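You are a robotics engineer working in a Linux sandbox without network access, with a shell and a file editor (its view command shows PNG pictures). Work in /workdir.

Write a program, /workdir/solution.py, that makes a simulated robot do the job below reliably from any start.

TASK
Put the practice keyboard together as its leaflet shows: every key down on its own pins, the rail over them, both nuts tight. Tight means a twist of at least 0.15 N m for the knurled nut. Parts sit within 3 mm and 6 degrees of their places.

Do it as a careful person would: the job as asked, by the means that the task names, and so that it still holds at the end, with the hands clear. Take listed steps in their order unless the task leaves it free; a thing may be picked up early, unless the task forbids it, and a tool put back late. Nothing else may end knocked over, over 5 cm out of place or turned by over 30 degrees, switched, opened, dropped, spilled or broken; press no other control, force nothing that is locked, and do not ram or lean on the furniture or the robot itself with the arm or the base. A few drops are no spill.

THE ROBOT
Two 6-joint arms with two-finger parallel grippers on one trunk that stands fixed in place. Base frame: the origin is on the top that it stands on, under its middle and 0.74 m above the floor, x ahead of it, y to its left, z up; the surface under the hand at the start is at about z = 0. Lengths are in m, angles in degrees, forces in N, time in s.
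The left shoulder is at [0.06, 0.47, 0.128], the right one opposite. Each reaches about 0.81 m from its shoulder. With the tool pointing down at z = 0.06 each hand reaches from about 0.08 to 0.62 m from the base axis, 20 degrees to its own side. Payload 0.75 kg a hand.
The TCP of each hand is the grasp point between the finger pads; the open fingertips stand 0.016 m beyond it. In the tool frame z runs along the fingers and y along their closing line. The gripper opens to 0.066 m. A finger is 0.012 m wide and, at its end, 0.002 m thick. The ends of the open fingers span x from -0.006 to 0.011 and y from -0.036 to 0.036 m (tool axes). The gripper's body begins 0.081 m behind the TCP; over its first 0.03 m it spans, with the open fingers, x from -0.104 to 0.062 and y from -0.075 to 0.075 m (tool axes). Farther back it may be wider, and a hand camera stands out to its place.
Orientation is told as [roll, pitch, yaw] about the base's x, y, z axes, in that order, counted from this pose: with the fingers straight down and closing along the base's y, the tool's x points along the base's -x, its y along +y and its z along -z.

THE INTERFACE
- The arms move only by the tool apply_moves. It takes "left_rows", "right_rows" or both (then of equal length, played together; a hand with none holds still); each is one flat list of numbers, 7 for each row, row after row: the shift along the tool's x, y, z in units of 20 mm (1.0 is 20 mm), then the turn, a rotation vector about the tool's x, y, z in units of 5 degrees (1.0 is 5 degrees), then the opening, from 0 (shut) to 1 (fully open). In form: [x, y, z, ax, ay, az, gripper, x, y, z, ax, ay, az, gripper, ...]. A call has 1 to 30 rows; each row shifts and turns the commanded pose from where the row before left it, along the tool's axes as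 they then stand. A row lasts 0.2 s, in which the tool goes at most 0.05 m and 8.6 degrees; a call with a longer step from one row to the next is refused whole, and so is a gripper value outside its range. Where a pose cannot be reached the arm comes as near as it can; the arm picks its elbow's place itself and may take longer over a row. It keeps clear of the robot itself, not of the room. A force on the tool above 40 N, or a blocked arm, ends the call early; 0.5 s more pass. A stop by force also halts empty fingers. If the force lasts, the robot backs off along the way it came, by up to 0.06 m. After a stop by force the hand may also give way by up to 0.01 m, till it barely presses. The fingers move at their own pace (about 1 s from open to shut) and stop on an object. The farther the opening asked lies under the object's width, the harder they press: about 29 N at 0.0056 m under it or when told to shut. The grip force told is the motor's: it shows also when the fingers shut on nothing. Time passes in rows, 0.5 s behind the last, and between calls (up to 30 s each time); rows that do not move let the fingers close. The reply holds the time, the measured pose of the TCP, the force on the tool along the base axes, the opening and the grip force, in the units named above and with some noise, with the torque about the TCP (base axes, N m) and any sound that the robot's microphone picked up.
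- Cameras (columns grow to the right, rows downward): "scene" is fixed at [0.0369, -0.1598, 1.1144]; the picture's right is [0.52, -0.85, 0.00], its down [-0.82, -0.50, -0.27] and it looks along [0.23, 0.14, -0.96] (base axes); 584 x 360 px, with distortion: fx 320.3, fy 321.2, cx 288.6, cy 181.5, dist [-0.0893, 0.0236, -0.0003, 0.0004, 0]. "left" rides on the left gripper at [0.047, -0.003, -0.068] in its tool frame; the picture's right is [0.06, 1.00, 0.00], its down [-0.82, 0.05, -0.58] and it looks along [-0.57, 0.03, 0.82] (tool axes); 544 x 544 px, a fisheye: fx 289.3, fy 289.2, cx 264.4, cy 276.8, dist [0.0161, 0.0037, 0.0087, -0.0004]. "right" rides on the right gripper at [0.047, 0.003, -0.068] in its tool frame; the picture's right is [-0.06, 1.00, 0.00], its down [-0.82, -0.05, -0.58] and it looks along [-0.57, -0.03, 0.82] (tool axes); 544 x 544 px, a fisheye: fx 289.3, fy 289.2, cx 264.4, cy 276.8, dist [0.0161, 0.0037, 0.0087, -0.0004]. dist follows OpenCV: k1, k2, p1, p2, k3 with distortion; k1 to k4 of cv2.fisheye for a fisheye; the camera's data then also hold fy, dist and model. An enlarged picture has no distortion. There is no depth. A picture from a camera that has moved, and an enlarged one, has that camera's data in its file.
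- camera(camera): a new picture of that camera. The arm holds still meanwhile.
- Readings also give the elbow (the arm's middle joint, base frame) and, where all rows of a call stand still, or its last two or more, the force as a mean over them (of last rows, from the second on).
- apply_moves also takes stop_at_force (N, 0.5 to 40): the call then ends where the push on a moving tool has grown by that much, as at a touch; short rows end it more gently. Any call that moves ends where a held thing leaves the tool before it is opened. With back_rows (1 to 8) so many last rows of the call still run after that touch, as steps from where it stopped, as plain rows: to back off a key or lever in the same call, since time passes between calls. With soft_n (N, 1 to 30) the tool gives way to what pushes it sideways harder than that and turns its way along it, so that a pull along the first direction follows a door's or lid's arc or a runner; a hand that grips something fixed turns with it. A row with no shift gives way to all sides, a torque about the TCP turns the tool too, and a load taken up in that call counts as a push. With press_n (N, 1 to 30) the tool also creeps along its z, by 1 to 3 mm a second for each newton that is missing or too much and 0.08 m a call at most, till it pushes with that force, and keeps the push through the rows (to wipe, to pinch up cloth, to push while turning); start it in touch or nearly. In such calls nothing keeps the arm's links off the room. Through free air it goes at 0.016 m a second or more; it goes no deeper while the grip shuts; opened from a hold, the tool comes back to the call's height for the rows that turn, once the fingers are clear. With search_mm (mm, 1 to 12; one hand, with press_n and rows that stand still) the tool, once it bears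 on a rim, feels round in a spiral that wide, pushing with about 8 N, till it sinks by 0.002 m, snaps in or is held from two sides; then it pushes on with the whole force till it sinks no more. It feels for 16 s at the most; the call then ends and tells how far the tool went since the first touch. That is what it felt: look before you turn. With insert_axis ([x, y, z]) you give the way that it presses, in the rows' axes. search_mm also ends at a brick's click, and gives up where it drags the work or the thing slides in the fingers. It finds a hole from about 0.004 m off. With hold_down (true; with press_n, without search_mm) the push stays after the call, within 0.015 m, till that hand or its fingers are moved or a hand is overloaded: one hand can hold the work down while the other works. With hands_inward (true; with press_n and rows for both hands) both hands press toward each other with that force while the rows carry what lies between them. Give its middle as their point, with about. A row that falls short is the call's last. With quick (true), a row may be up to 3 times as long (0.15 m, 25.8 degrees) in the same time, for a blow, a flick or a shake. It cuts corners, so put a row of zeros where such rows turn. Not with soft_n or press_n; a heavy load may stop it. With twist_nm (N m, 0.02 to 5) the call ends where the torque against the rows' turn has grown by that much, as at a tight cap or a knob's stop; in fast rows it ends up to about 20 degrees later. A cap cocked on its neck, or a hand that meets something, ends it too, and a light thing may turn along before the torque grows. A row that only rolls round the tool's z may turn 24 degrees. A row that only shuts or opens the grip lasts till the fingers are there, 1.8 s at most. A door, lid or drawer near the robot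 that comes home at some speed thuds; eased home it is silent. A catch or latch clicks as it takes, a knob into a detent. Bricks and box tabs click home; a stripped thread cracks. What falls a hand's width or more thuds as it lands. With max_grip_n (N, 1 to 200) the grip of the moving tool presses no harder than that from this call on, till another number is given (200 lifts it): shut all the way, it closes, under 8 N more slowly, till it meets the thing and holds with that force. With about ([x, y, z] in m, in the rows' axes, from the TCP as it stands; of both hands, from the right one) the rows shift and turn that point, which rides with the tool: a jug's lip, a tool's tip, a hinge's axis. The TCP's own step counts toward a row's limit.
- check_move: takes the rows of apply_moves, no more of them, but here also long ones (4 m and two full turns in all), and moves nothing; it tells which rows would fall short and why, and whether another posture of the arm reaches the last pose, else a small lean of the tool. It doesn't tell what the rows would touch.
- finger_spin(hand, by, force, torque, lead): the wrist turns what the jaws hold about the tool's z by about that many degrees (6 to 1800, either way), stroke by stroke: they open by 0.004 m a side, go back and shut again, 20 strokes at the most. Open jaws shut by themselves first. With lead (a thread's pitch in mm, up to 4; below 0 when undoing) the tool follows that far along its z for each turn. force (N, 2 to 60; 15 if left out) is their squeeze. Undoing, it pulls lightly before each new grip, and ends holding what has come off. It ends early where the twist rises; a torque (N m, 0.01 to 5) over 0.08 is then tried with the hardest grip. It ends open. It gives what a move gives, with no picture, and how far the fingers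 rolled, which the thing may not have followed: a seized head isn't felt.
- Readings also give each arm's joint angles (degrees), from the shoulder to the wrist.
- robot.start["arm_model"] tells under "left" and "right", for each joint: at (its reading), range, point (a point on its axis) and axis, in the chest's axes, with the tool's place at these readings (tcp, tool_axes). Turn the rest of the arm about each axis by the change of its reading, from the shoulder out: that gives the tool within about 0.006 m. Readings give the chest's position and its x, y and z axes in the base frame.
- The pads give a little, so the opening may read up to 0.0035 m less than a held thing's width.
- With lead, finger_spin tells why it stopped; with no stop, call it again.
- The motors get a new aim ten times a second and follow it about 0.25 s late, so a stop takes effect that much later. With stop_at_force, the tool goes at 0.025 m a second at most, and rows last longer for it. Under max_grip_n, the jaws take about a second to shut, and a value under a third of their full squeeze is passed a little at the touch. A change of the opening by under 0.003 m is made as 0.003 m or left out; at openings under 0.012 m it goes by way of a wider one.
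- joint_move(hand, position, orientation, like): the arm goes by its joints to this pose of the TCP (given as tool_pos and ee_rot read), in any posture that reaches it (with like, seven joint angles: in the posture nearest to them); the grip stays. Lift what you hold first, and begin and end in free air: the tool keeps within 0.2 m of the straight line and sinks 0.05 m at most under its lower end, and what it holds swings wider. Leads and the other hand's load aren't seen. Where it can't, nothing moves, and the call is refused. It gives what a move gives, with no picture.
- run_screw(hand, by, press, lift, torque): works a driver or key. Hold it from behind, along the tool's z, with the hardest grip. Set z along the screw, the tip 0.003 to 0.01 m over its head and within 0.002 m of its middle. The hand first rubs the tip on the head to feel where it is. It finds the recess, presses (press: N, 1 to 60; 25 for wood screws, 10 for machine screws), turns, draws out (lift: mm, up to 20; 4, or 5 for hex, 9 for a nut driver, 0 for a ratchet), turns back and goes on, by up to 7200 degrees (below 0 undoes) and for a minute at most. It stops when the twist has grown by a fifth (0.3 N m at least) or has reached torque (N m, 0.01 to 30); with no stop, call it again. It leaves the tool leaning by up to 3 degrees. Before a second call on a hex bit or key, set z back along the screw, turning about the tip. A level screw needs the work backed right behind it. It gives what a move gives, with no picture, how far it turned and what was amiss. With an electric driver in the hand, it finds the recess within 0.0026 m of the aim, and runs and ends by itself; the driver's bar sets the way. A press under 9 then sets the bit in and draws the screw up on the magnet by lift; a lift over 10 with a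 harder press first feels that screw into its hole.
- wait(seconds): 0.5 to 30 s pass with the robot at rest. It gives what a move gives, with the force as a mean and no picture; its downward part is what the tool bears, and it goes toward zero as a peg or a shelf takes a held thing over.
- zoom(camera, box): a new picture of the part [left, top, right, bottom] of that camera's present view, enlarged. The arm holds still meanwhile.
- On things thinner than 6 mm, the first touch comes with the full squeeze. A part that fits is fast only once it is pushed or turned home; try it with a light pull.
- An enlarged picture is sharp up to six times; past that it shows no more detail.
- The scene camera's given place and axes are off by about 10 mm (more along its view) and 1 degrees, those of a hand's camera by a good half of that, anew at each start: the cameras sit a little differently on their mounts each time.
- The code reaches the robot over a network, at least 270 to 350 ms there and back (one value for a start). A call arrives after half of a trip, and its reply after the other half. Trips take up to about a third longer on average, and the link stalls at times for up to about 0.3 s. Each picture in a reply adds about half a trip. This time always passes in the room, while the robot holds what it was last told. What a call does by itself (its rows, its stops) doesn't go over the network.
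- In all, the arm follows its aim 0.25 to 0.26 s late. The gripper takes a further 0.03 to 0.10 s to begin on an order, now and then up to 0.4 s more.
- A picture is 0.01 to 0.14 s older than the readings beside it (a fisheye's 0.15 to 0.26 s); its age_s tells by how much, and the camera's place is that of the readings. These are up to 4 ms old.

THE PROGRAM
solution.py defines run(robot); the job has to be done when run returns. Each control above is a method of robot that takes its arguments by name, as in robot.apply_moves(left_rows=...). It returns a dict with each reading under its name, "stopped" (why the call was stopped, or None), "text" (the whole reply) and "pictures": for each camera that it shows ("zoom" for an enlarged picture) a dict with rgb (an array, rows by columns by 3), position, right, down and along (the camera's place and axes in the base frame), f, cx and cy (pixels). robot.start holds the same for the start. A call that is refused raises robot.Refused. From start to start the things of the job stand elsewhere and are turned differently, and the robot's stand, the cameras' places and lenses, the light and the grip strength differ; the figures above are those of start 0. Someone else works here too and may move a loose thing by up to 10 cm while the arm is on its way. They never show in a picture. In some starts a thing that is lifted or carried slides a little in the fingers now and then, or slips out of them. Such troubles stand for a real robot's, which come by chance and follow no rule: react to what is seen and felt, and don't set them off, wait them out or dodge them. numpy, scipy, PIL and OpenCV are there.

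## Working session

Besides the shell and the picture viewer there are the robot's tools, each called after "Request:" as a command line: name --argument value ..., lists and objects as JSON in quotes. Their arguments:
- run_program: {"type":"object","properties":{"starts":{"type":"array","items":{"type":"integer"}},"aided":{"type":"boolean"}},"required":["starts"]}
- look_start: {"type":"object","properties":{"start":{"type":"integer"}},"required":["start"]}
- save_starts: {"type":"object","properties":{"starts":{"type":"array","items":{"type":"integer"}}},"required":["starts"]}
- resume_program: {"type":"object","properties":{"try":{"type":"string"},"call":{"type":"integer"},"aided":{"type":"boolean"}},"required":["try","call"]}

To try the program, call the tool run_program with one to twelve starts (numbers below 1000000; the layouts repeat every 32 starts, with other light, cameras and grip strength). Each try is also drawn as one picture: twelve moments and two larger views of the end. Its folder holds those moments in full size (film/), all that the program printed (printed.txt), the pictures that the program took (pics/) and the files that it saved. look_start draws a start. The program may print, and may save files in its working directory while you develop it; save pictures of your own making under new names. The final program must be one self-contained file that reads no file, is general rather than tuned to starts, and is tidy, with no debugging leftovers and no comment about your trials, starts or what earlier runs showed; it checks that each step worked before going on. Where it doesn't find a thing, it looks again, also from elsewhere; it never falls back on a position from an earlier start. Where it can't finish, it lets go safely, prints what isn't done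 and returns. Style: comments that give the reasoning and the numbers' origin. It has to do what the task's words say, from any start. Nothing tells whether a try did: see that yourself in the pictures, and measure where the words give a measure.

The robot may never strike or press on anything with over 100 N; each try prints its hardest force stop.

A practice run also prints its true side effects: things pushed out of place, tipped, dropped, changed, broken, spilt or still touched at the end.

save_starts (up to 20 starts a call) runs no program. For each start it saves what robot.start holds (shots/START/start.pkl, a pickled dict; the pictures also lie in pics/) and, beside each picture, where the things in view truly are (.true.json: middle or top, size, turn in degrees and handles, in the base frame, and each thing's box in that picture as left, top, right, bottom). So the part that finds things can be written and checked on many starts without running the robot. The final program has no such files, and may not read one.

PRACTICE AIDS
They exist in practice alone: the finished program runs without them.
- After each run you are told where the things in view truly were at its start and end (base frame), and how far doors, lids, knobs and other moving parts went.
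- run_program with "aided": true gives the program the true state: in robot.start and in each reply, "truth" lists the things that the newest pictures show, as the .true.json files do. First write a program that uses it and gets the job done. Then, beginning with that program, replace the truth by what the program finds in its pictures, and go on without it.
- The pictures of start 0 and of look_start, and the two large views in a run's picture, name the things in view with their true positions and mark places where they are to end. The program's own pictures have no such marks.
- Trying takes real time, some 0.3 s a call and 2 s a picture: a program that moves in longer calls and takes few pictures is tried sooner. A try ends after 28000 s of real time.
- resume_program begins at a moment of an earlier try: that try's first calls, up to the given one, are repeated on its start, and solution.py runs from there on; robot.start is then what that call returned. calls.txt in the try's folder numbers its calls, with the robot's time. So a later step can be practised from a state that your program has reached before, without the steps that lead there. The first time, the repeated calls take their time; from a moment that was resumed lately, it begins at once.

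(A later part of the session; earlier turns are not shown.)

```bash
cd /workdir; cat src/5_*.py src/6_*.py src/7_*.py
```

```text
# ---------------------------------------------------------------- calibration

# Standard deviations of Arm.errors, after the sizes that the robot's description gives for them.
ERROR_SPREAD = np.array([2, 0.5, 0.5, 3, 3, 3, 6, 6, 6, 0.7, 0.7, 0.7, 1, 1, 1])


def calibrate(sightings, bed):
    """Sets the arms' errors so that all sightings agree on one level bed, and returns its pose.

    A sighting is a view, the bed's pose in that camera's frame, and that pose's information matrix.
    """
    arms = list(dict.fromkeys(view.arm for view, _, _ in sightings))
    floor = np.diag(np.square([0.3, 0.3, 0.3, 0.15, 0.15, 0.15]))    # what the joint model leaves over
    weights = [np.linalg.cholesky(np.linalg.inv(np.linalg.inv(H) + floor)).T for _, _, H in sightings]

    def misfit(x):
        errors = dict(zip(arms, x[3:].reshape(-1, 15)))
        rows = [W @ gap(view.arm.true_camera(view.q, errors[view.arm]) @ seen, flat(*x[:3]))
                for (view, seen, _), W in zip(sightings, weights)]
        # A sighting that is far off counts less and less, as it is likely a wrong fit.
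        rows = [row / (1 + row @ row / 25)**0.25 for row in rows]
        return np.concatenate(rows + [e / ERROR_SPREAD for e in errors.values()])

    x = least_squares(misfit, np.concatenate([bed[:2, 3], [yaw_of(bed)]] + [arm.errors for arm in arms])).x
    for arm, errors in zip(arms, x[3:].reshape(-1, 15)):
        arm.errors = errors
    return flat(*x[:3])


# ---------------------------------------------------------------- where the hands may go

# The hand's outline in the tool's frame, measured in the other hand's pictures: the fingers' cross-sections as
# (z, x from, x to, thickness), then corners of the fingers' rail, the camera, the bracket behind, and the wrist.
FINGER = [(16, -6, 6, 2), (8, -6, 8, 5.5), (0, -8, 10, 9), (-10, -10, 14, 13), (-20, -13, 18, 17), (-30, -17, 21, 20),
          (-40, -22, 24, 22), (-55, -30, 30, 22)]
BODY = np.array([(x, y, z) for xs, half, zs in (((-25, 25), 76, (-75, -103)), ((62,), 22, (-66, -95)),
                                                ((-118, -60), 30, (-94, -140)), ((-40, 40), 40, (-225,)))
                 for x in xs for y in np.linspace(-half, half, 5) for z in zs])
CARD_LEAN, CARD_TOP = 0.3, 340.     # the leaflets lean back by 20 degrees; 0.3 leaves a reserve


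def hand_points(opening):
    return np.r_[BODY, [(x, s * (opening / 2 + y), z) for z, *xs, thick in FINGER
                        for x in xs for y in (0, thick) for s in (-1, 1)]]


def reachable(arm, T):
    """Within the joints' ranges, and with the elbow bent enough to leave room for lag and corrections."""
    q = arm.joints_for(T)
    return (q > [-125, -50, 30, -80, 15, -170]).all() and (q < [125, 66, 150, 80, 121, 170]).all()


def card_feet(image):
    """Points along the lower edges of the standing leaflets: long straight steps from table to a deep pale area."""
    pale = np.interp(tint(image)[..., :2].mean(2), (0.2, 0.45), (0, 1))

    def band(near, far):
        return np.mean([np.roll(pale, -k, 0) for k in range(int(near / CELL), int(far / CELL))], 0)

    # Drawings darken up to 60 % of a leaflet's face. Each cell of a run has to earn 0.35, so a run ends with its edge.
    far_side = (GRID[:, 0, 0] >= 400) & (GRID[:, 0, 0] <= 640)
    edge = (np.minimum(band(0, 10), 2.5 * band(30, 110)) - band(-10, 0) - 0.35)[far_side]
    edge[[0, -1]] = -1
    rows, columns = np.indices(edge.shape)
    lines = np.vstack([np.rint(rows + slope * (columns - columns.mean())).clip(0, len(edge) - 1).astype(np.int16)
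                       for slope in np.arange(-0.1, 0.1, 0.005)])
    feet = np.zeros((0, 2))
    for _ in range(6):
        sums = np.cumsum(edge[lines, columns[0]], 1)
        gain = sums - np.minimum.accumulate(sums, 1)
        line, last = np.unravel_index(gain.argmax(), gain.shape)
        if gain[line, last] > 20:
            run = np.linspace(sums[line, :last].argmin(), last, 70).astype(int)
            feet = np.r_[feet, GRID[far_side][lines[line, run], run]]
            edge[:, run[0]:last + 1] = -1
    return feet


def clearances(points, feet):
    """How far each point is from the leaflets, the robot's mast and the feet of its arms."""
    mast = np.hypot(points[:, 0], points[:, 1]) - np.where(points[:, 2] < 90, 50, 30)
    stands = np.hypot(points[:, 0] - SHOULDER['left'][0], abs(points[:, 1]) - SHOULDER['left'][1]) - 90
    ahead = feet[:, 0] + CARD_LEAN * points[:, 2:] - points[:, :1]
    cards = np.hypot(np.maximum(ahead, 0), points[:, 1:2] - feet[:, 1]).min(1, initial=np.inf)
    return np.min([mast, stands, np.where(points[:, 2] < CARD_TOP, cards, np.inf)], 0)


def clearance(points, feet):
    return clearances(points, feet).min()


def viewpoints(arm, target, feet, low, high, seed=0):
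    """Up to 100 safe tool poses that look down on a point, with the camera between low and high of it."""
    random, poses = np.random.default_rng(seed), []
    for _ in range(3000):
        x, y, z = away = random.uniform(low, high)
        T = tool_pose(target + away, np.arctan2(-y, -x) / RAD, -np.arctan2(np.hypot(x, y), z) / RAD)
        # Tipped by 10 degrees, the camera has the point well clear of the fingers.
        T = T @ turn('z', random.uniform(-180, 180)) @ turn('y', 10) @ shift(*-MOUNT[arm.side][:3, 3])
        if np.hypot(x, y) < 1.2 * z and reachable(arm, T) and reachable(arm, T @ shift(z=15)) and T[2, 3] > 140 and T[0, 3] > 100 \
                and clearance(moved(T, hand_points(WIDE)), feet) > 50:
            poses.append(T)
            if len(poses) == 100:
                break
    return poses


def bed_viewpoints(arm, bed, feet, count):
    """Tool poses that look at the bed and, taken together, tell the most about the arm's errors."""
    poses, jacobians = viewpoints(arm, bed[:3, 3], feet, (-220, -450, 190), (120, 450, 380)), []
    for q in map(arm.joints_for, poses):
        seen = inv(arm.true_camera(q, arm.errors)) @ bed
        J = np.array([gap(bed, arm.true_camera(q, arm.errors + e) @ seen) for e in np.diag(ERROR_SPREAD)]).T
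        # A fit is good to about 0.5 mm and 0.2 degrees from 250 mm away, and worse from farther.
        noise = np.repeat([0.5, 0.2], 3) * (np.linalg.norm(seen[:3, 3]) / 250)**1.5
        jacobians.append(np.c_[J, 50 * np.eye(6)[:, [0, 1, 5]]] / noise[:, None])
    information, chosen = np.eye(18), []
    for _ in range(min(count, len(poses))):
        best = np.argmax([np.linalg.slogdet(information + J.T @ J)[1] for J in jacobians])
        J = jacobians.pop(best)
        information += J.T @ J
        chosen.append(poses.pop(best))
    return sorted(chosen, key=lambda T: arm.joints_for(T)[5])


# ---------------------------------------------------------------- planning

CARRY = 125.        # the TCP's height on the way: a held part then passes about 35 above the studs
LAY_BY = 3.         # the cost of laying a part down on the way; a grasp that leans by 20 degrees costs 1
NUT_WIDTH = 23.5    # as the pads read it: they sink into the knurl
GAP = 7.            # room between each open finger and the part; the hand lands within 2 or 3 mm of its aim


class Part:
    def __init__(self, kind):
        self.kind, self.shape = kind, SHAPES[kind]
        self.pose = None        # None while it has to be looked for
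        self.seat = None        # its pose in the bed's frame once it is in place
        self.fresh = False      # whether it has only just been found

    def at_rest(self):
        """Its pose laid exactly on the table, unless it is too far from that to be lying there."""
        lie = self.shape.lie(roll_of(self.pose))
        T = self.pose @ inv(lie)
        return levelled(T) @ lie if T[2, 3] < 7 and T[2, 2] > np.cos(4 * RAD) else self.pose

    def spine(self):
        return moved(self.pose, self.shape.middle + np.linspace(-0.5, 0.5, 25)[:, None] * self.shape.size * [0, 1, 0])


class Grasp:
    """A way to hold a part. Only a fine one shows the camera enough, and leaves room, to fit the part to the bed."""

    def __init__(self, lie, tips, width, cost, yaw, pitch=0, roll=0, room=GAP):
        self.lie, self.y, self.width, self.opening = lie, tips[1], width, width + 2 * room
        self.pose = turn('y', -lie) @ tool_pose(tips, yaw, pitch, roll) @ shift(z=-TIP)
        self.fine = lie == cost == roll == 0 and abs(pitch) <= 20
        self.lean = np.hypot(pitch, roll)
        self.cost = cost + (pitch / 20)**2 + (roll / 10)**2 + 0.3 * (yaw < 0) + (GAP - room)
        self.outline = hand_points(self.opening)
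        # Once lifted, a part turns flat against the pads.
        self.lifted = Grasp(lie, tips, width, cost, yaw, pitch) if roll else self


def nut_grasps(lie):
    """A tipped nut gets a quarter turn about the line between the pads: taken leaning one way, set down the other.

    The hand can lean by 40 degrees toward its bracket and by 50 toward its camera before either meets the table.
    """
    x, z, yaws = {0: (0, 4, range(0, 360, 30)), 180: (0, -10, range(0, 360, 30)), 90: (9, -2, (0, 180))}[lie]
    found = [Grasp(lie, (x, 0, z), NUT_WIDTH, 12 * (lie > 0), yaw, pitch) for pitch in (0, -20, 20, -30, 30) for yaw in yaws]
    for yaw, (side, pitch) in product(yaws if lie == 180 else [0] * (lie == 90), ((0, 40), (180, -50))):
        # The fingertips end 2.5 mm past the nut's axis, and their lower corner stays 2 mm over the table.
        tips = moved(turn('z', yaw), (-2.5, 0, -7.5)) if lie == 180 else np.array([7, 0, -2.5])
        found.insert(0, grasp := Grasp(lie, tips, NUT_WIDTH, -(pitch / 20)**2, yaw + side, pitch))
        after = moved(turn('y', -90), (-2.5, 0, -7.5) if lie == 180 else tips)
        grasp.lifted = Grasp(lie - 90, after, NUT_WIDTH, 0, side, pitch - 90 * np.sign(pitch))
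    return found


@lru_cache(None)
def grasps(kind, lie):
    """All grasps for a kind of part, from places along it given as (fingertips' x, y and z, width, cost)."""
    if kind == 'nut':
        return nut_grasps(lie)
    width, height = {'rail': (22, 12), 'sharp': (11.5, 16)}.get(kind) or (TAIL_WIDTH[kind], 16)
    side = round(np.sin(lie * RAD))
    floor = {0: 0, 180: -height}.get(lie, -width / 2)
    if lie == 180:
        places = [(0, y, 1 - 0.6 * height, width, cost) for y, cost in ((15, 1), (60, 2), (35, 2), (88, 6))]
    elif lie:
        places = [(side * height / 2, y, 3.5 - width / 2, height, cost) for y, cost in ((30, 0), (10, 1), (60, 1), (88, 6))]
        places.append((side * 14, -48, -2, 28, 6) if kind == 'sharp' else (side * height / 2, -85, 3.5 - width / 2, IVORY, 6))
    elif kind == 'rail':
        places = [(0, y, 3.5, width, abs(y) / 40) for y in (0, -30, 30, -60, 60, -90, 90)]
    elif kind == 'sharp':
        places = [(0, -20, 19, 10, 0), (0, -48, 18, 10, 4), (0, 15, 7, width, 1), (0, 45, 7, width, 2), (0, 88, 6, width, 6)]
    else:
        # Beside the F and the high C there is no gap for a finger, so they are held higher up.
        places = [(0, -18, 10 if kind in ('green', 'pink') else 7, width, 0), (0, -48, 7, width, 2), (0, 20, 7, width, 1),
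                  (0, 50, 7, width, 3), (0, 88, 6, width, 8)]
    if kind in NOTES and not side:
        places.append((np.cos(lie * RAD) * (HEAD_X[kind] - PIN_X[kind]), -95, floor + 6, 22.4, 8))
    found = []
    for (x, y, z, across, cost), yaw, pitch, roll in product(places, (90, -90), (0, -10, 10, -20, 20, -30, 30, -40, 40),
                                                             (0, -12, 12, -24, 24)):
        # A leaning hand's lowest corner stays 2 mm over the table, and its higher finger must still get 3.5 mm of the side.
        tip, cant = abs(np.sin(pitch * RAD)), abs(np.sin(roll * RAD))
        if 2 + (across + GAP) * cant < (width if side else height) - 3.5:
            tips = x, y, max(z, floor + 2 + 6 * tip + (across / 2 + GAP) * cant)
            found += [Grasp(lie, tips, across, cost, yaw, pitch, roll, room)
                      for room in (GAP, GAP / 2)[:1 + (roll == 0 and pitch in (0, -20, 20))]]
    return sorted(found, key=lambda grasp: grasp.cost)


def raised(T):
    """The tool's pose lifted to where it, and what it holds, passes over everything but the leaflets."""
    return shift(z=max(0, CARRY - T[2, 3])) @ T


def ranked(options):
    return sorted((option for option in options if option[0] < np.inf), key=lambda option: option[0])


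class Table:
    """What stands where, and which moves that allows."""

    def __init__(self, arms, kinds):
        self.arms, self.parts = arms, [Part(kind) for kind in kinds]
        self.bed, self.feet = None, np.zeros((0, 2))

    def other(self, arm):
        return self.arms[arm is self.arms[0]]

    def loose(self):
        return [part for part in self.parts if part.pose is not None and part.seat is None]

    def scene(self, without=None):
        return [(BED, self.bed)] + [(part.shape, part.pose) for part in self.parts
                                    if part is not without and part.pose is not None]

    def room(self, points, without=None):
        """How far each point is from the nearest thing."""
        return np.min([shape.distance(moved(inv(T), points))
                       for shape, T in self.scene(without) + [(PIN_ROWS, self.bed)]], axis=0)

    def effort(self, arm, part, pose, grasp, on_bed=False):
        """The cost of having the hand on a part at that pose: tight room and a stretched arm count. inf: can't."""
        T = pose @ grasp.pose
        stretch = np.linalg.norm(moved(raised(T), [0, 0, -HAND]) - SHOULDER[arm.side])
        if stretch > 600 or not (reachable(arm, T) and reachable(arm, raised(T))):
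            return np.inf
        points = moved(T, grasp.outline)
        room = min(clearance(points, self.feet) - 10, points[:len(BODY), 2].min() - 5)
        if not on_bed:
            room = self.room(points[points[:, 2] < STUD_TOP + 10], part).min(initial=room)
        return np.inf if room < 1.5 or points[:, 2].min() < -2 else max(0, stretch - 570) / 15 + max(0, 7 - room)**2 / 8

    def on_pin(self, part):
        off = gap(self.bed @ shift(0, PIN_Y, KEY_SEAT), part.pose)
        return part.kind in KEYS and abs(off[[1, 5]]).max() < 4 and abs(off[0]) < 100 and -5 < off[2] < 18 and not roll_of(part.pose)

    def on_bed(self, part):
        return BED.distance(moved(inv(self.bed), part.spine() * [1, 1, 0])).min() < 2

    def covered(self, part):
        above = part.spine()[:, None] + [(0, 0, 14), (0, 0, 24), (0, 0, 34)]
        return any(other.shape.distance(moved(inv(other.pose), above)).min() < 2 for other in self.loose() if other is not part)

    def takes(self, part):
        """(cost, arm, grasp) for all ways to pick a part up, the cheapest first. None while another lies on it."""
        if self.covered(part):
            return []
        on_pins = self.on_pin(part)
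        return ranked((grasp.cost + self.effort(arm, part, part.pose, grasp, on_pins and grasp.fine), arm, grasp)
                      for arm in self.arms for grasp in grasps(part.kind, roll_of(part.pose)))

    def free_places(self, part):
        """(cost, pose) for places near the middle where a part could lie well clear of everything else."""
        x, y, yaw = np.random.default_rng(0).uniform((60, -330, 0), (520, 330, 360), (6000, 3)).T
        poses = np.array([flat(*place) for place in zip(x, y, yaw)])
        low, high = part.shape.bounds
        spine = np.array([((low[0] + high[0]) / 2, y, 5) for y in np.linspace(low[1], high[1], 12)])
        points = np.array([moved(T, spine) for T in poses])
        room = self.room(points, part).min(1) - (high[0] - low[0]) / 2
        return [(max(0, 22 - r) / 6, T) for T, P, r in zip(poses, points, room)
                if r > 10 and clearance(P, self.feet) > 25]

    def route(self, part, seats):
        """(cost, arm, grasp, seat, lay-by) for an upright part's next move.

        It goes to one of the seats, or else to a place on the table from where a better grasp can get it there.
        """
        def cheapest(options, pose, limit, lifted=False):
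            best = np.inf, None, None, None
            for cost, arm, grasp, *seat in options:
                if cost >= min(limit, best[0]):
                    break
                cost += self.effort(arm, part, pose, grasp.lifted if lifted else grasp, on_pins and pose is part.pose)
                if cost < min(limit, best[0]):
                    best = cost, arm, grasp, seat[0] if seat else None
            return best

        takes, on_pins = self.takes(part)[:60], self.on_pin(part)
        # A leaning hand has to swing round with a nut, where an upright one only rolls its wrist.
        swing = 0.25 * (part.kind == 'nut')
        puts = ranked((grasp.cost + swing * grasp.lean + self.effort(arm, part, self.bed @ seat, grasp, True), arm, grasp, seat)
                      for seat in seats for arm in self.arms for grasp in grasps(part.kind, 0) if grasp.fine)
        best = *cheapest(puts if takes else [], part.pose, np.inf), None
        if takes and puts and best[0] > LAY_BY:
            # Where one lay-by won't do, any place that a plain grasp reaches is a start.
            plain = [(3 * LAY_BY + puts[0][0], arm, grasp) for arm in self.arms for grasp in grasps(part.kind, 0)[:2]]
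            for cost, pose in self.free_places(part):
                cost += LAY_BY
                cost += min(cheapest(puts, pose, best[0] - cost - takes[0][0])[0],
                            cheapest(plain, pose, best[0] - cost - takes[0][0])[0] + abs(pose[1, 3]) / 100)
                if cost < best[0]:
                    first, arm, grasp, _ = cheapest(takes, pose, best[0] - cost, True)
                    if arm:
                        best = first + cost, arm, grasp, None, pose
        return best

    def meeting(self, giver, part, grasp):
        """A pose in the air, and the other hand's grasp, to take over a tipped part by its neighbouring faces.

        The hands lean 45 degrees each toward their own sides, which keeps their bodies apart; the fingers
        cross, so they stay 45 mm from each other along the part.
        """
        lie = 90 if grasp.lie == 180 else 0
        between = {90: 45, 180: 135, 270: 315}[grasp.lie]
        for second in grasps(part.kind, lie):
            if grasp.lean <= 20 and second.lean == 0 and abs(second.y - grasp.y) >= 45:
                for yaw in (90, -90):
                    pose = flat(280, 0, yaw, CARRY + 15) @ turn('y', between)
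                    if (pose @ grasp.pose)[1, 2] * SIGN[giver.side] < 0 and reachable(giver, pose @ grasp.pose) \
                            and reachable(self.other(giver), pose @ second.pose):
                        return pose, second
        return None

    def stroke(self, arm, stud, pose):
        """The longest clockwise run of tool poses about a stud that starts from this pose at some yaw."""
        best, run = [], []
        for yaw in range(720, 0, -7):
            T = turn('z', yaw) @ pose
            U = shift(*stud) @ T
            free = (reachable(arm, U) and reachable(arm, shift(z=25) @ U) and abs(arm.joints_for(U)[5]) < 160
                    and clearance(moved(U, hand_points(WIDE)), self.feet) > 10)
            run = run + [T] if free else []
            best = max(best, run, key=len)
        return best
```

```bash
cd /workdir; sed -n 1,370p src/8_*.py
```

```text
# ---------------------------------------------------------------- looking

# The survey's lanes, as distances from the middle. The second set lies between the first.
LANES = (560, 330, 100), (660, 445, 215, 40)
SEATED = 1.5, 1, 1.8, 1.5, 0.7, 1       # for fit: how far a part that was put on the bed may be from its seat


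class Lookout(Table):
    """Moves the hands about and keeps what is known of the table up to date."""

    def travel(self, arm, T, load=np.zeros((0, 3))):
        """Up, across and down to T. Where the straight way passes a leaflet or the mast, it bends round them."""
        def inward(U):
            return shift(np.clip(U[0, 3], 240, 300) - U[0, 3]) @ U

        def room(path):
            return min(clearance(moved(arm.true_tool(q, arm.errors), outline), self.feet) for q in path)

        if arm.adrift:
            arm.lift(max(10, CARRY - arm.tool[2, 3]))
        arm.anchor()
        outline = np.r_[hand_points(arm.opening), load]
        start, end = raised(arm.tool), raised(T)
        ways = []
        for stops in ([], [inward(end)], [inward(start)], [inward(start), inward(end)]):
            path = [arm.q]
            for U in [start, *stops, end]:
                if reachable(arm, U):
                    path += arm.line(path[-1], U)
            ways.append((min(room(path), 30) - 2 * len(stops), path[1:]))
        arm.go(T, 20, max(ways, key=lambda way: way[0])[1])

    def park(self, arm):
        """Ahead of its own shoulder a hand is out of the other's way."""
        T = tool_pose((280, 470 * SIGN[arm.side], 200))
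        if np.linalg.norm(T[:3, 3] - arm.tool[:3, 3]) > 30:
            self.travel(arm, T)

    def survey(self, lanes):
        """Pictures of the whole table. The scene camera is too coarse for the parts, and the arms are in its way."""
        views = []
        for arm in self.arms:
            self.park(self.other(arm))
            arm.opening = WIDE
            for i, y in enumerate(lanes):
                for x, pitch in ((200, 30), (290, 10), (390, -15))[::(-1)**i]:
                    T = tool_pose((x, SIGN[arm.side] * y, 230), 0, pitch)
                    if reachable(arm, T) and clearance(moved(T, hand_points(WIDE)), self.feet) > 20:
                        self.travel(arm, T)
                        views.append(arm.look())
        return views

    def prepare(self):
        """Finds the bed, calibrates both arms on it, and finds the parts."""
        for lanes in LANES:
            views = self.survey(lanes)
            self.feet = card_feet(mosaic(views, 0))
            found = matches(mosaic(views, 15), BED)
            if found and found[0][0] > 0.5:
                break
        else:
            raise Trouble('the key bed is not to be seen')
        self.bed, close_ups, sightings = found[0][1], [], []
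        for arm in self.arms[::-1]:
            self.park(self.other(arm))
            for T in bed_viewpoints(arm, self.bed, self.feet, 9):
                self.travel(arm, T)
                close_ups.append(view := arm.look())
                # Until a few sightings have told an arm's errors, the bed may show centimetres from where it should.
                rough = sum(seen[0].arm is arm for seen in sightings) < 3 and matches(mosaic([view], 15), BED)
                guess = rough[0][1] if rough and rough[0][0] > 0.6 else self.bed
                T, quality, information, _ = fit([view], BED, guess, (20, 20, 20, 5, 5, 5), (), (20, 10, 5, 2.5, 1.2))
                if quality > 0.35:
                    sightings.append((view, inv(view.pose) @ T, information))
                    self.bed = calibrate(sightings, self.bed)
        # With the errors known, each picture is fitted again from a close guess.
        for _ in range(2):
            fits = [(view, *fit([view.renewed()], BED, self.bed, (4, 4, 4, 1, 1, 1), (), (4, 2, 1.2))) for view in close_ups]
            sightings = [(view, inv(view.pose) @ T, H) for view, T, quality, H, _ in fits if quality > 0.35]
            if any(sum(seen[0].arm is arm for seen in sightings) < 4 for arm in self.arms):
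                raise Trouble('too few good pictures of the bed to calibrate the arms')
            self.bed = calibrate(sightings, self.bed)
        print('cal', len(sightings), np.std([gap(self.bed, v.renewed().pose @ seen) for v, seen, H in sightings], 0), self.bed[:2, 3], yaw_of(self.bed))  # DBG
        views = [view.renewed() for view in views]
        self.search(views)
        image = mosaic(views, 0)
        erase(image, self.scene())      # a key before a pale background would pass for a leaflet's foot
        self.feet = card_feet(image)

    def missing(self, kinds=SHAPES):
        return [part for part in self.parts if part.kind in kinds and part.pose is None]

    def claim(self, kind, T, fresh=False):
        """Gives a missing part of this kind that pose, unless something known is there. True if it did."""
        for part in self.missing([kind]):
            if min(shape.distance(moved(inv(U) @ T, part.shape.middle)) for shape, U in self.scene()) > 3:
                part.pose, part.fresh = T, fresh
                part.pose = part.at_rest()
                print('  found', kind, T[:3, 3], round(yaw_of(T)), roll_of(T), 'tilt %.0f' % np.degrees(np.arccos(T[2, 2].clip(-1, 1))), err(part))  # DBG
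                return True
        return False

    def search(self, views):
        """Looks for the missing parts among what stands upright on the table."""
        image = mosaic(views, 14)
        for family in (NOTES, ['sharp'], ['rail'], ['nut']):
            kinds = [part.kind for part in self.missing(family)]
            if not kinds:
                continue
            scene, found = self.scene(), []
            erase(image, scene)
            shape = SHAPES[kinds[0]] if len(set(kinds)) == 1 else ANY_WHITE
            guesses = matches(image, shape, len(kinds) + 4, 360 if family == ['nut'] else 4)
            if family[0] in KEYS:   # a key's two ends look much alike in a mosaic
                guesses += [(match, end_for_end(shape, T)) for match, T in guesses]
            for match, T in guesses:
                near = best_views(views, shape, T, 2)
                T, quality, *_ = fit(near, shape, T, (6, 8, 1.5, 0.5, 0.5, 3), scene, (10, 5, 2.5, 1.2))
                for kind in set(kinds) if quality > 0.2 else ():
                    U, quality, *_ = fit(near[:1], SHAPES[kind], T, (3, 3, 1.5, 0.5, 0.5, 1.5), scene, (6, 2.5, 1.2))
                    # Another kit with look-alikes lies at the table's end, so what is nearer the bed is likelier.
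                    score = quality + match - np.linalg.norm((U - self.bed)[:2, 3]) / 1000
                    if quality > (0.8 if kind == 'nut' else 0.4):
                        found.append((-score - (dot_likeness(near, kind, U) if kind in NOTES else 0), kind, U))
            for _, kind, T in ranked(found):
                self.claim(kind, levelled(T))

    def candidates(self, views, kind, place, reach):
        """(cost, kind, pose) for the ways in which a part that has fallen or been moved may lie near a place."""
        def allowed(points):
            return (np.linalg.norm((points - place)[:, :2], axis=1) < reach) & (clearances(points, self.feet) > 5)

        shape, scene, guesses = SHAPES[kind], self.scene(), []
        for axis in axes(views, scene, shape, allowed, 3 + reach // 100 * (kind == 'nut')):
            turns = product((0, 180), range(0, 360, 30))
            if kind == 'nut':
                axis, turns = shift(*axis[:3, 3]), [(0, 0), (0, 180), *product(range(0, 360, 30), [90])]
            for yaw, roll in turns:
                # The axis runs through the stick, or through the bright top of a nut.
                T = axis @ turn('z', yaw) @ shift(z=-6 * (kind == 'nut')) @ turn('y', roll) @ shift(0, -shape.middle[1], -8)
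                guesses.append((T, False))
                if roll % 90 == 0 and axis[2, 3] < 24:
                    guesses.append((levelled(T @ turn('y', -roll)) @ shape.lie(roll), True))
        for T, lying in guesses:
            near = best_views(views, shape, T, 3)
            spread = (6, 8, 2, 0.5, 0.5, 3) if lying else (6, 8, 6, 3, 10, 3)
            T, quality, _, count = fit(near, shape, T, spread, scene, (10, 5, 2.5, 1.2))
            dot = dot_likeness(near, kind, T) if kind in NOTES else 0.7
            # The more edge points a pose accounts for the better; a quarter of them are found by chance.
            worth = (quality - 0.25) * count
            if quality > 0.45 and worth > 100:
                yield -worth * (1 + 0.15 * lying) * (0.5 + dot), kind, T

    def hunt(self, views, place, reach):
        """Looks for the missing parts however they lie. The surest is taken first, as it may hide the others."""
        while any(self.claim(kind, T, True) for _, kind, T in ranked(
                found for kind in {part.kind for part in self.missing()} for found in self.candidates(views, kind, place, reach))):
            pass

    def review(self, place, attempt, earlier=()):
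        """Looks at a place from three sides. Parts that aren't where they were are hunted for. Returns the views."""
        arm = min(self.arms, key=lambda arm: np.linalg.norm(place - SHOULDER[arm.side]))
        self.park(self.other(arm))
        arm.opening = WIDE
        poses = viewpoints(arm, place * [1, 1, 0], self.feet, (-220, -180, 200), (120, 180, 300), attempt)
        views, doubtful = [], []
        for _ in range(3 if poses else 0):
            self.travel(arm, max(poses, key=lambda T: min((np.linalg.norm((T - view.tool)[:3, 3]) for view in views),
                                                          default=-np.linalg.norm(T[:2, 3] - place[:2]))))
            views.append(arm.look())
        if views and np.linalg.norm((self.bed[:3, 3] - place)[:2]) < 200:
            self.sight_bed(best_views(views, BED, self.bed, 1)[0])
        for part in self.loose() if views else ():
            if np.linalg.norm((part.spine() - place)[:, :2], axis=1).min() < 150:
                T, quality, *_ = fit(best_views(views, part.shape, part.pose, 2), part.shape, part.pose,
                                     (3, 3, 2, 1, 1, 1.5), self.scene(part), (6, 2.5, 1.2))
                print('  review', part.kind, '%.2f' % quality, gap(part.pose, T))  # DBG
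                part.pose = T if quality > 0.55 else None
                if 0.35 < quality <= 0.55:
                    doubtful.append((part.kind, T))
        for seat in (self.bed @ shift(x, PIN_Y, KEY_SEAT) for x in SHARP_X):
            if self.missing(['sharp']) and all(part.seat is not None for part in self.parts[:8]) and slot_filled(views, seat):
                T, quality, *_ = fit(views, SHAPES['sharp'], seat, SEATED, self.scene(), (4, 2, 1.2))
                print('  in slot', '%.2f' % quality, gap(seat, T))  # DBG
                if quality > 0.25:
                    self.claim('sharp', T)
        self.hunt([*earlier, *views], place, 250)
        for kind, T in doubtful:
            self.claim(kind, T)
        return views

    def sight(self, view, part, across, along, least):
        """Corrects a part's pose, given how far it may be off. Returns the share of its edges that show."""
        guess = part.at_rest()
        tilt = (3, 1.5, 4) if guess is part.pose else (1, 0.4, 0.4)
        T, quality, *_ = fit([view], part.shape, guess, (across, along, *tilt, across / 2),
                             self.scene(part), np.geomspace(1.5 * across, 1.2, 4))
        print('  sight', view.n, '%.2f' % quality, gap(part.pose, T), '%.2f' % dot_likeness([view], part.kind, T) if part.kind in NOTES else '')  # DBG
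        view.log['fits'].append((part.kind, T))  # DBG
        if quality < least or part.kind in NOTES and dot_likeness([view], part.kind, T) < 0.1:
            part.pose = None
            raise Trouble('it is not where it was')
        part.pose = T
        return quality

    def sight_bed(self, view, guess=None):
        """The pose of the bed, with all that is in place on it, as this picture shows it.

        Close to the hand that is truer than any pose kept from elsewhere, as the arm's errors are in both alike.
        """
        shape = Group([(BED, np.eye(4))] + [(part.shape, part.seat) for part in self.parts if part.seat is not None])
        others = [(part.shape, part.pose) for part in self.loose()]

        def attempt(guess, spread, reaches=(4, 2, 1.2)):
            return fit([view], shape, guess, [spread, spread, *min(spread, 2.5) * np.array([0.6, 0.12, 0.12]), spread / 4],
                       others, reaches)[:2]

        fits = [attempt(self.bed, 2.5) if guess is None else attempt(guess, 0.8)]
        # The bed is loose. Where it fits poorly, it may have slid, or have been moved.
        if fits[0][1] < 0.45:
            fits.append(attempt(self.bed, 12, (16, 8, 4, 2, 1.2)))
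        if max(quality for _, quality in fits) < 0.3:
            fits += [attempt(T, 12, (16, 8, 4, 2, 1.2)) for _, T in matches(mosaic([view], 25), shape)]
        T, quality = max(fits, key=lambda found: found[1] + 0.05 * (found is fits[0]))
        print('  bed', view.n, ['%.2f' % q for _, q in fits], gap(self.bed, T))  # DBG
        view.log['fits'].append(('bed', T))  # DBG
        if quality < 0.22:
            raise Trouble('the bed is not to be made out')
        self.bed = levelled(T)
        for part in self.parts:
            if part.seat is not None:
                part.pose = self.bed @ part.seat
        return T


# ---------------------------------------------------------------- handling

class Hold:
    """A hand and the part that it deals with. pose is the part's in the tool's frame, while the fingers have it."""

    def __init__(self, table, arm, part, grasp):
        self.table, self.arm, self.part, self.grasp = table, arm, part, grasp
        self.pose = self.bed = self.aim = None
        self.view = None        # the last picture of a key in the fingers

    def close(self):
        """Grips the part where the hand stands, and checks the width between the pads."""
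        arm, part, grasp = self.arm, self.part, self.grasp
        x, y, z = (inv(arm.tool) @ part.pose @ grasp.pose)[:3, 3]
        print('  down %.1f %.1f %.1f' % (x, y, z))  # DBG
        if max(abs(x), abs(z)) > 4.5 or abs(y) > 6:
            raise Trouble('the hand did not get to it')
        arm.grip(0)
        print('  width %.1f' % arm.width, grasp.width)  # DBG
        # The pads give, so the opening reads up to 3.5 mm less than the width.
        if not -3.6 < arm.width - grasp.width < 1.8:
            part.pose = None
            raise Trouble(f'the fingers closed to {arm.width:.0f} mm')
        self.pose = shift(x, 0, z) @ inv(grasp.lifted.pose)

    def pick(self):
        table, arm, part, grasp = self.table, self.arm, self.part, self.grasp
        table.park(table.other(arm))
        arm.opening = WIDE

        def approach(height):
            """The hand comes down within the slit between its fingers."""
            T = part.pose @ grasp.pose
            return shift(*height * ([0, 0, 1] - T[2, 1] * T[:3, 1])) @ T

        # Only its ends tell where the rail is along its length, and only from here do both of them show.
        both_ends = part.kind == 'rail' and reachable(arm, raised(approach(75) @ shift(40)))
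        table.travel(arm, raised(approach(75) @ shift(40)) if both_ends else approach(75))
        # Two parallel edges give any key about 0.45 where another one lies, and a round knob passes for 0.8 of a nut.
        least = 0.3 if part.fresh else {'nut': 0.8, 'rail': 0.35}.get(part.kind, 0.52)
        quality = table.sight(arm.look(), part, *(4, 4) if part.fresh else (8, 8), least)
        arm.opening, part.fresh = grasp.opening, False
        arm.go(approach(24), 20)
        table.sight(arm.look(), part, 3, 0.5 if both_ends else 3, quality * (0.4 if part.kind == 'rail' else 0.65))
        arm.settle(approach(20), 1.5 if part.kind == 'nut' or grasp.opening < grasp.width + 2 * GAP else 3)
        arm.go(approach(0), 7)
        self.close()
        arm.lift(45)
        self.look()

    def look(self):
        """Finds the part's pose in the hand, where it may have slid along the pads or pivoted between them."""
        part, view = self.part, self.arm.look()
        if self.arm.width < 5:
            raise Trouble('it slipped out')
        spread = {'nut': [1.5, 1.5, 1.5, 0.2, 0.2, 0.1],
                  'rail': [1, 0.3, 0.7, 3, 0.5, 0.5]}.get(part.kind, [1, 1, 0.8, 3, 0.5, 0.5])
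        rounds, fits = [(0,), (-10, 10), (-20, 20, -32, 32)], []
        if self.view:
            pose = tracked(self.view, view, self.pose)
            rounds, self.pose = ([], self.pose) if pose is None else ([(0,)], pose)
            # Over the other keys a sharp's tail has no outline to tell its tilt by.
            spread[3] = 0.7 if part.kind == 'sharp' else 3
        part.pose = view.tool @ self.pose
        for pivots in rounds:
            fits += [fit([view], part.shape, view.tool @ pivoted(pivot) @ self.pose, spread, self.table.scene(part),
                         (6, 2.5, 1.2), moved(inv(self.pose), [0, 0, TIP / 2])) for pivot in pivots]
            T, quality, *_ = max(fits, key=lambda found: found[1] + 0.04 if found is fits[0] else found[1] * (found[1] > 0.5))
            if quality > 0.25:
                part.pose = T
            if quality > (0.85 if len(fits) == 1 else 0.5):
                break
        print('  held', view.n, *('%.2f' % quality, len(fits), gap(view.tool @ self.pose, T)) if fits else ['unmoved'])  # DBG
        view.log['fits'].append((part.kind, part.pose))  # DBG
        self.pose = inv(view.tool) @ part.pose
        self.view = view if part.kind in KEYS and self.grasp.fine else None
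        return view

    def carry(self, pose):
        self.table.travel(self.arm, pose @ inv(self.pose), moved(self.pose, self.part.shape.points[::10]))

    def release(self, room):
        self.part.pose, self.pose = self.arm.tool @ self.pose, None
        self.arm.grip(self.grasp.width + 2 * room)
        self.arm.lift(50)

    def lay_down(self, pose=None):
        """Lays the part down, at the best free place unless one is given."""
        table, arm, part, grasp = self.table, self.arm, self.part, self.grasp.lifted
        if pose is None:
            lie = part.shape.lie(grasp.lie)
            places = ranked((cost + np.linalg.norm((T - table.bed)[:2, 3]) / 100 + table.effort(arm, part, T @ lie, grasp), T @ lie)
                            for cost, T in table.free_places(part))
            if not places:
                raise Trouble('there is no room to lay it down')
            # It has to be easy to take up again, too.
            pose = min(places[:150], key=lambda place: place[0] + min(
                table.effort(hand, part, place[1], again) for hand in table.arms for again in grasps(part.kind, grasp.lie)[:2]))[1]
        self.carry(shift(z=25) @ pose)
        self.look()
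        arm.go(pose @ inv(self.pose), 7)
        self.release(5)
        part.pose = part.at_rest()

    def hand_over(self, pose, second):
        """Has the other hand take the part in the air with a second grasp, and go on with it."""
        table, part, giver, taker = self.table, self.part, self.arm, self.table.other(self.arm)
        self.carry(pose)
        self.look()
        taker.opening = second.width + 4 * GAP
        table.travel(taker, part.pose @ second.pose @ shift(z=-70))
        for back, spread in ((30, 6), (0, 2)):
            view = taker.look()
            T, quality, *_ = fit([view], part.shape, part.pose, (spread, spread, 2, 1, 1, 1),
                                table.scene(part) + [(fingers(giver.width), giver.tool)], (8, 3, 1.2))
            print('  taker', view.n, '%.2f' % quality, gap(part.pose, T))  # DBG
            view.log['fits'].append((part.kind, T))  # DBG
            # Against the light it may hardly show. The giver's reckoning is then good to 5 mm, which will do.
            if quality > 0.4:
                part.pose = T
            taker.go(part.pose @ second.pose @ shift(z=-back), 10)
        taken = Hold(table, taker, part, second)
        try:
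            taken.close()
        except Trouble:
            taker.grip(second.width + 4 * GAP)
            taker.go(taker.tool @ shift(z=-70))
            raise
        self.arm, self.grasp, self.pose, self.view = taker, second, taken.pose, None
        giver.grip(giver.width + 4 * GAP)
        giver.go(giver.tool @ shift(z=-70), 15)
        table.park(giver)
        self.look()
```

```bash
cd /workdir; sed -n 371,730p src/8_*.py
```

```text
    def above(self, height, x=0., y=0.):
        """The tool's pose that has the part so high over its aim on the bed."""
        return self.bed @ shift(x, y, height) @ self.aim @ inv(self.pose)

    def place(self):
        return (inv(self.bed) @ self.arm.tool @ self.pose)[:3, 3] - self.aim[:3, 3]

    def fit_on(self, seat):
        """Lowers the part over its pins or studs, steering by pictures that show both it and the bed."""
        table, arm, part, above = self.table, self.arm, self.part, self.above
        key, nut = part.kind in KEYS, part.kind == 'nut'
        entry = (PIN_TOP if key else STUD_TOP) - seat[2, 3]
        # Below the first height, and within that tilt, the part is surely on. It is let go at the second height.
        # The F and the high C slide down the last stretch by themselves, as the fingers don't fit beside them.
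        deep, tilt, lowest = {'rail': (11, 6, 0), 'nut': (10.5, 15, 5), 'green': (15, 7, 9),
                              'pink': (15, 7, 9)}.get(part.kind, (15, 7, 1))
        # A sharp goes in nose first, so the gap between its neighbours lines it up before its tail gets there.
        self.bed, self.aim = table.bed, seat @ turn('x', 2 * (part.kind == 'sharp'))
        # From a little in front, the part hides less of the bed.
        overview = shift(*-25 * self.bed[:3, 1]) @ raised(above(0))
        self.carry((overview if reachable(arm, overview) else raised(above(0))) @ self.pose)
        self.bed, binds = table.sight_bed(self.look()), False
        for attempt in range(6):
            if not reachable(arm, above(0)) or abs(gap(self.grasp.pose, inv(self.pose))[4]) > (5 if nut else 15):
                raise Trouble('it has turned too far in the fingers')
            if not binds:
                arm.go(above(entry + 7), 15, arm.line(arm.q, raised(above(0))) * (attempt == 0))
                self.bed = table.sight_bed(self.look(), self.bed)
                arm.settle(above(entry + 6))
                print('  settled', self.place(), tr(arm, part))  # DBG
                if not nut:
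                    arm.go(above(max(lowest, entry - (12 if key else 6))), 4, free=False)
            if binds or part.kind == 'rail':
                self.rub(entry, deep - 2, 2 if key else 7)
            if nut and self.peck(entry, 0.3 + 0.08 * attempt):
                # A first turn makes the thread take before the fingers let go.
                stud = moved(self.bed, seat[:3, 3])
                with suppress(Trouble):
                    arm.trace([shift(*stud) @ T for T in table.stroke(arm, stud, self.grasp.pose)] or [arm.tool])
            self.bed = table.sight_bed(self.look(), self.bed)
            off = gap(self.bed @ self.aim, part.pose)
            print('  off', off, arm.reply[arm.side + '_force'], tr(arm, part))  # DBG
            level = (self.bed @ self.aim)[:3, 2] @ part.pose[:3, 2] > np.cos(tilt * RAD)
            if level and off[2] < deep and np.hypot(*off[:2]) < 6:
                break
            binds = key and level and off[2] < entry - 2 and not binds
            print('  RETRY', binds)  # DBG
            if not binds:
                arm.lift(entry + 10 - self.place()[2], 5)
        else:
            raise Trouble('it does not go on')
        if not nut:
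            arm.go(above(lowest, *(0, 0) if key else self.place()[:2]), 4, free=False)
        self.release(3 if key else 6)

    def rub(self, entry, deep, most):
        """Presses the part lightly on the pins or studs and moves it in widening circles until it is so deep."""
        arm, centre, level, circles = self.arm, np.zeros(2), entry, 0
        while circles < most and (place := self.place())[2] > deep:
            if place[2] < level - 2.5:
                centre, level, circles = place[:2], place[2], 0
                arm.go(self.above(max(level - 7, 0), *centre), 3, free=False)
            else:
                # Holes are 0.8 mm wider than the studs all round, so that much between circles can't miss them.
                angles = 2 * np.pi * (circles + np.arange(1, 13) / 12)
                points = centre + (1.2 + 0.8 * angles / (2 * np.pi))[:, None] * np.c_[np.cos(angles), np.sin(angles)]
                height = max(min(place[2], entry) - 5, 0)
                arm.follow([arm.joints_for(self.above(height, *point)) for point in points], free=False)
                circles += 1
            print('   rub', circles, self.place(), self.arm.reply[self.arm.side + '_force'])  # DBG

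    def peck(self, entry, spacing):
        """Dabs a nut on the stud at points along a spiral. True once it has sunk in.

        Its hole takes the stud only within 0.5 mm, which is finer than the arm can aim, and rubbing would drag the bed.
        The shoulder, being about level with the stud, does the up and down alone, so the other joints don't slip.
        """
        arm, shoulder = self.arm, np.eye(6)[1]
        rise = shoulder / (arm.true_tool(arm.q + shoulder, arm.errors) - arm.tool)[2, 3]
        for n in range(16):
            # Steps of the golden angle spread the points evenly.
            aim, (*place, height) = spacing * np.sqrt(n) * np.array([np.cos(2.4 * n), np.sin(2.4 * n)]), self.place()
            touch = arm.q + arm.joints_for(self.above(entry, *aim)) - arm.joints_for(self.above(entry, *place))
            # Asked to go 6 mm deeper than it can, the arm presses with some 12 N.
            arm.follow([touch + (entry - height + h) * rise for h in (4, 4, 1, -2, -4, -6)], free=False)
            print('   peck', n, aim, self.place(), arm.reply[arm.side + '_force'][2])  # DBG
            if self.place()[2] < entry - 2.5:
                arm.follow([arm.q + (entry - self.place()[2] + h) * rise for h in (-7, -9, -11)], free=False)
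                print('  pushed', n, self.place(), round(yaw_of(inv(self.bed) @ arm.tool)), arm.side)  # DBG
                if self.place()[2] < entry - 4.5:
                    return True
        return False

    def prod(self, seat, beyond):
        """A key on its balance pin may ride on its front pin. Shut fingertips push its front a little beyond its place."""
        arm, kind, seat = self.arm, self.part.kind, self.table.bed @ seat
        x, y, top, half = (0, -48, EBONY, 5) if kind == 'sharp' else (HEAD_X[kind] - PIN_X[kind], -90, IVORY, 11.2)
        side = np.sign(moved(inv(seat) @ self.part.pose, [0, y, 0])[0])

        def beside(room, height=0):
            # Where they meet the key's edge, the shut fingers are 9 mm thick.
            tips = np.array([x + side * (half + 4.5 + room), y, top - 1 + height])
            return seat @ shift(*tips - moved(self.grasp.pose, [0, 0, TIP])) @ self.grasp.pose

        arm.opening = 0
        arm.go(beside(7, 25))
        arm.settle(beside(7, 20), 2)
        arm.go(beside(7), 7)
        arm.go(beside(-beyond), 1.5, free=False)
        print('  PROD', side, (inv(seat) @ arm.tool - inv(seat) @ beside(0))[:3, 3], arm.reply[arm.side + '_force'])  # DBG
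        arm.go(beside(5, 25), 7)
        arm.opening = self.grasp.opening
        arm.go(seat @ shift(z=50) @ self.grasp.pose)


# ---------------------------------------------------------------- the job

# The leaflet's order, each step with the poses in the bed's frame that will do.
STEPS = ([(note, [shift(PIN_X[note], PIN_Y, KEY_SEAT)]) for note in NOTES]
         + [('sharp', [shift(x, PIN_Y, KEY_SEAT)]) for x in SHARP_X]
         + [('rail', [flat(0, STUD_Y, yaw, POST_TOP) for yaw in (90, -90)])]
         + [('nut', [flat(x, STUD_Y, yaw, POST_TOP + 12) for yaw in range(0, 360, 30)]) for x in (-STUD_X, STUD_X)])
TIGHT = 0.21        # N m as read: the 0.15 asked for, 0.03 for the wrist's friction and 0.03 for noise


class Job(Lookout):

    def __init__(self, robot):
        super().__init__([Arm(robot, side) for side in SIGN], [kind for kind, _ in STEPS])
        self.hold = None        # the move under way
        self.troubles = 0

    def install(self, kind, seats):
        """Gets a part of this kind to one of the seats, and a nut tight."""
        limit = self.troubles + 7
        for _ in range(16):
            try:
                if self.hold:
                    self.recover()
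                if self.advance(kind, seats):
                    return
            except (Trouble, self.arms[0].robot.Refused) as trouble:
                print(f'{kind}: {trouble}')
                self.troubles += 1
                if self.troubles == limit:
                    break
        raise Trouble('too many tries')

    def advance(self, kind, seats):
        """Makes the next move toward a step. True if the step is done."""
        def candidates():
            return [part for part in self.loose() if part.kind == kind]

        if not candidates():
            self.search(views := self.survey(LANES[(self.troubles + 1) % 2]))
            self.hunt(views, np.array([200, 0, 0]), 750)
        if not candidates():
            raise Trouble('it is not to be found')
        for part in candidates():
            seat = min(seats, key=lambda seat: abs(gap(self.bed @ seat, part.pose)[5]))
            if self.sits(part, self.bed @ seat):
                if kind == 'nut':
                    self.tighten(part, seat)
                part.seat, part.pose = seat, self.bed @ seat
                return True
        # What has fallen on the bed is in the way, so it comes first.
        parts = [part for part in self.loose() if self.on_bed(part)] or candidates()
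        routes = ranked((*self.route(part, seats), part) for part in parts if part.kind == kind and roll_of(part.pose) == 0)
        if not routes:
            self.set_free(parts[0])
            return False
        _, arm, grasp, seat, lay_by, part = routes[0]
        print(part.kind, arm.side, gs(grasp), 'goal' if lay_by is None else (lay_by[:2, 3], round(yaw_of(lay_by))), 't', arm.reply['t'])  # DBG
        self.hold = Hold(self, arm, part, grasp)
        self.hold.pick()
        if seat is None:
            self.hold.lay_down(lay_by)
        else:
            if kind == 'nut':
                # A nut fits any way round, so the hand comes as it should stand for its first turn.
                stud = moved(self.bed, seat[:3, 3])
                for T in self.stroke(arm, stud, grasp.pose)[:1]:
                    seat = inv(self.bed) @ shift(*stud) @ T @ inv(grasp.pose)
            self.hold.fit_on(seat)
            pushes = [0.5, 2, 3.5]
            while not self.check(arm, part, seat):
                if not (pushes and self.on_pin(part)):
                    raise Trouble('it does not sit right')
                self.hold.prod(seat, pushes.pop(0))
        self.hold = None
        return False

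    def sits(self, part, pose):
        """Height tells best: what is off its pins or studs lies higher. A nut that is only started stands 8 higher."""
        off = gap(pose, part.pose)
        if part.kind == 'nut':
            return np.hypot(*off[:2]) < 4.5 and abs(off[2] - 3) < 8
        front = moved(inv(pose) @ part.pose, [0, -80, 0])[2] if part.kind in NOTES else 0
        return abs(off[:3]).max() < 4.5 and max(off[2], front) < 3 and abs(off[3:]).max() < 2.5

    def check(self, arm, part, seat):
        """Sees where a part that was let go has come to rest on the bed. True if it sits."""
        view = arm.look()
        part.pose = self.bed @ seat @ shift(z=5 * (part.kind == 'nut'))
        bed = self.sight_bed(view)
        guess = bed @ inv(self.bed) @ part.pose
        T, quality, *_ = fit([view], part.shape, guess, SEATED, self.scene(part), (4, 2, 1.2))
        view.log['fits'].append((part.kind, T))  # DBG
        print('  SEATED', view.n, '%.2f' % quality, gap(bed @ seat, T), tr(arm, part))  # DBG
        part.pose = self.bed @ inv(bed) @ T
        if not (slot_filled([view], T) if part.kind == 'sharp' else quality > 0.35):
            raise Trouble('it does not show in its place')
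        return self.sits(part, self.bed @ seat)

    def set_free(self, part):
        """Lays a part at a free place, a quarter turn nearer to upright. If it can't be taken, a neighbour goes first."""
        apart = ranked((other.shape.distance(moved(inv(other.pose), part.spine())).min(), other) for other in self.loose())
        options = ((other, self.takes(other)) for other in [part] + [other for room, other in apart if room < 35 and other is not part])
        chosen, takes = next((option for option in options if option[1]), (None, None))
        if chosen is None:
            part.pose = None
            raise Trouble('no hand gets to it')
        meetings = ((arm, grasp, self.meeting(arm, chosen, grasp)) for _, arm, grasp in takes if grasp.lie and chosen.kind != 'nut')
        arm, grasp, meeting = next((found for found in meetings if found[2]), (*takes[0][1:], None))
        print('FREE', chosen.kind, arm.side, grasp.lie, gs(grasp), grasp.opening - grasp.width, meeting is not None)  # DBG
        self.hold = Hold(self, arm, chosen, grasp)
        self.hold.pick()
        if meeting:
            self.hold.hand_over(*meeting)
        self.hold.lay_down()
        self.hold = None
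        if grasp.lie:
            # Which end and which face is which may have been mistaken while it lay tipped.
            place, chosen.pose = moved(chosen.pose, chosen.shape.middle), None
            self.review(place, self.troubles)

    def let_go(self):
        """Lays down what the hand still has, and takes the hand out of the way."""
        arm, part = self.hold.arm, self.hold.part
        arm.play([arm.command])
        if self.hold.pose is not None and arm.width > 5:
            self.park(self.other(arm))
            self.hold.lay_down()
        else:
            if self.hold.pose is not None:
                part.pose = self.hold.pose = None
            arm.grip(min(WIDE, max(arm.opening, arm.width + 8)))
            arm.lift(max(10, CARRY - arm.tool[2, 3]))

    def recover(self):
        """Frees the hand, and looks at where the part is or was lost. If it isn't there, it may be on the bed."""
        part = self.hold.part
        self.let_go()
        place = self.hold.arm.tool[:3, 3] if part.pose is None else moved(part.pose, part.shape.middle)
        self.hold = None
        views = self.review(place, self.troubles)
        if part.pose is None:
            self.review(self.bed[:3, 3], self.troubles + 100, views)

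    def tighten(self, part, seat):
        """Screws a nut down, stroke by stroke, until it has twice stood a twist of more than is asked for."""
        def over(T, height=0):
            return shift(*moved(self.bed, seat[:3, 3] + (0, 0, height))) @ T

        # The fingertips stay 7 mm above the rail, where they have the nut both at its highest and at its lowest.
        leaning = [(pitch, tool_pose((0, 0, 7), 0, pitch) @ shift(z=-TIP)) for pitch in (0, -10, 10, -20, 20, -30, 30)]
        _, arm, turns = max(((len(turns) / (10 + abs(pitch)), arm, turns) for arm in self.arms for pitch, pose in leaning
                             if len(turns := self.stroke(arm, over(np.eye(4))[:3, 3], pose)) > 3),
                            key=lambda way: way[0], default=(0, None, None))
        if arm is None:
            raise Trouble('no hand can turn it')
        print('tighten', arm.side, len(turns), turns[0][2, 2], 't', arm.reply['t'])  # DBG
        self.hold = Hold(self, arm, part, None)
        self.park(self.other(arm))
        arm.opening = opening = NUT_WIDTH + 2 * GAP
        self.travel(arm, over(turns[0], 25))
        resists, proofs, misses = False, 0, 0
        # The thread has six turns; twice that, and some more grips for the tightening, must do.
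        for _ in range(4400 // (7 * len(turns)) + 10):
            self.sight_bed(arm.look())
            arm.settle(over(turns[0]), 1.5)
            if (high := (arm.tool - over(turns[0]))[2, 3]) > 1.5:
                arm.trace([over(turns[0], height) for height in (high, high / 2, 0)])
            arm.grip(0)
            print('   grip %.1f' % arm.width, gap(over(turns[0]), arm.tool)[:3], tr(arm, part))  # DBG
            try:
                if arm.width < 20:
                    misses += 1
                elif resists:
                    twist = self.twist(arm)
                    # Fingertips that have sunk onto the rail would resist as well, so then it proves nothing.
                    proofs += twist > TIGHT and (arm.tool - over(turns[0]))[2, 3] > -4
                    resists = twist > 0.12
                else:
                    arm.trace([over(T) for T in turns], twist_nm=0.12)
            except Trouble:
                resists = True
            print('   stroke', arm.reply['t'], 'q6 %.0f' % arm.q[5], arm.reply['stopped'], arm.reply[arm.side + '_ft_torque'], gap(over(np.eye(4)), shift(*moved(arm.tool, [0, 0, TIP])))[:3], tr(arm, part), proofs)  # DBG
            arm.grip(opening)
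            if proofs == 2:
                arm.lift(50)
                self.check(arm, part, seat)
                self.hold = None
                return
            if misses == 3:
                break
            if arm.adrift:
                arm.lift(25)
            now = np.argmin([np.linalg.norm(gap(over(T), arm.tool)[3:]) for T in turns])
            arm.trace([over(T) for T in turns[now::-3] + turns[:1]])
            arm.anchor()
        raise Trouble('it does not come tight')

    def twist(self, arm):
        """Rolls the wrist on in small steps. Returns the most that the nut stood over three of them, in N m.

        Once it is tight the pads roll over its knurls, and the twist swells and fades every 30 degrees.
        """
        readings, best, start = [0., 0.], 0., arm.tool[:3, 3]
        for _ in range(20):
            arm.play([arm.command + [0, 0, 0, 0, 0, 2]])
            readings.append(-np.dot(arm.reply[arm.side + '_ft_torque'], arm.tool[:3, 2]))
            best = max(best, np.mean(readings[-3:]))
            if best > 2 * 0.15 or np.linalg.norm(arm.tool[:3, 3] - start) > 4:
                break
        print('   twist', np.array(readings))  # DBG
        return best


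def run(robot):
    job, done = Job(robot), 0
    try:
        job.prepare()
        for kind, seats in STEPS:
            job.install(kind, seats)
            done += 1
        print('The keyboard is together and both nuts are tight.')
    except (Trouble, robot.Refused) as trouble:
        print(f'Stopped: {trouble}. Not done:', ', '.join(kind for kind, _ in STEPS[done:]))
    for _ in range(3):
        try:
            if job.hold:
                job.let_go()
                job.hold = None
            for arm in job.arms:
                job.park(arm)
            return
        except (Trouble, robot.Refused) as trouble:
            print(f'While taking the hands away: {trouble}')
```

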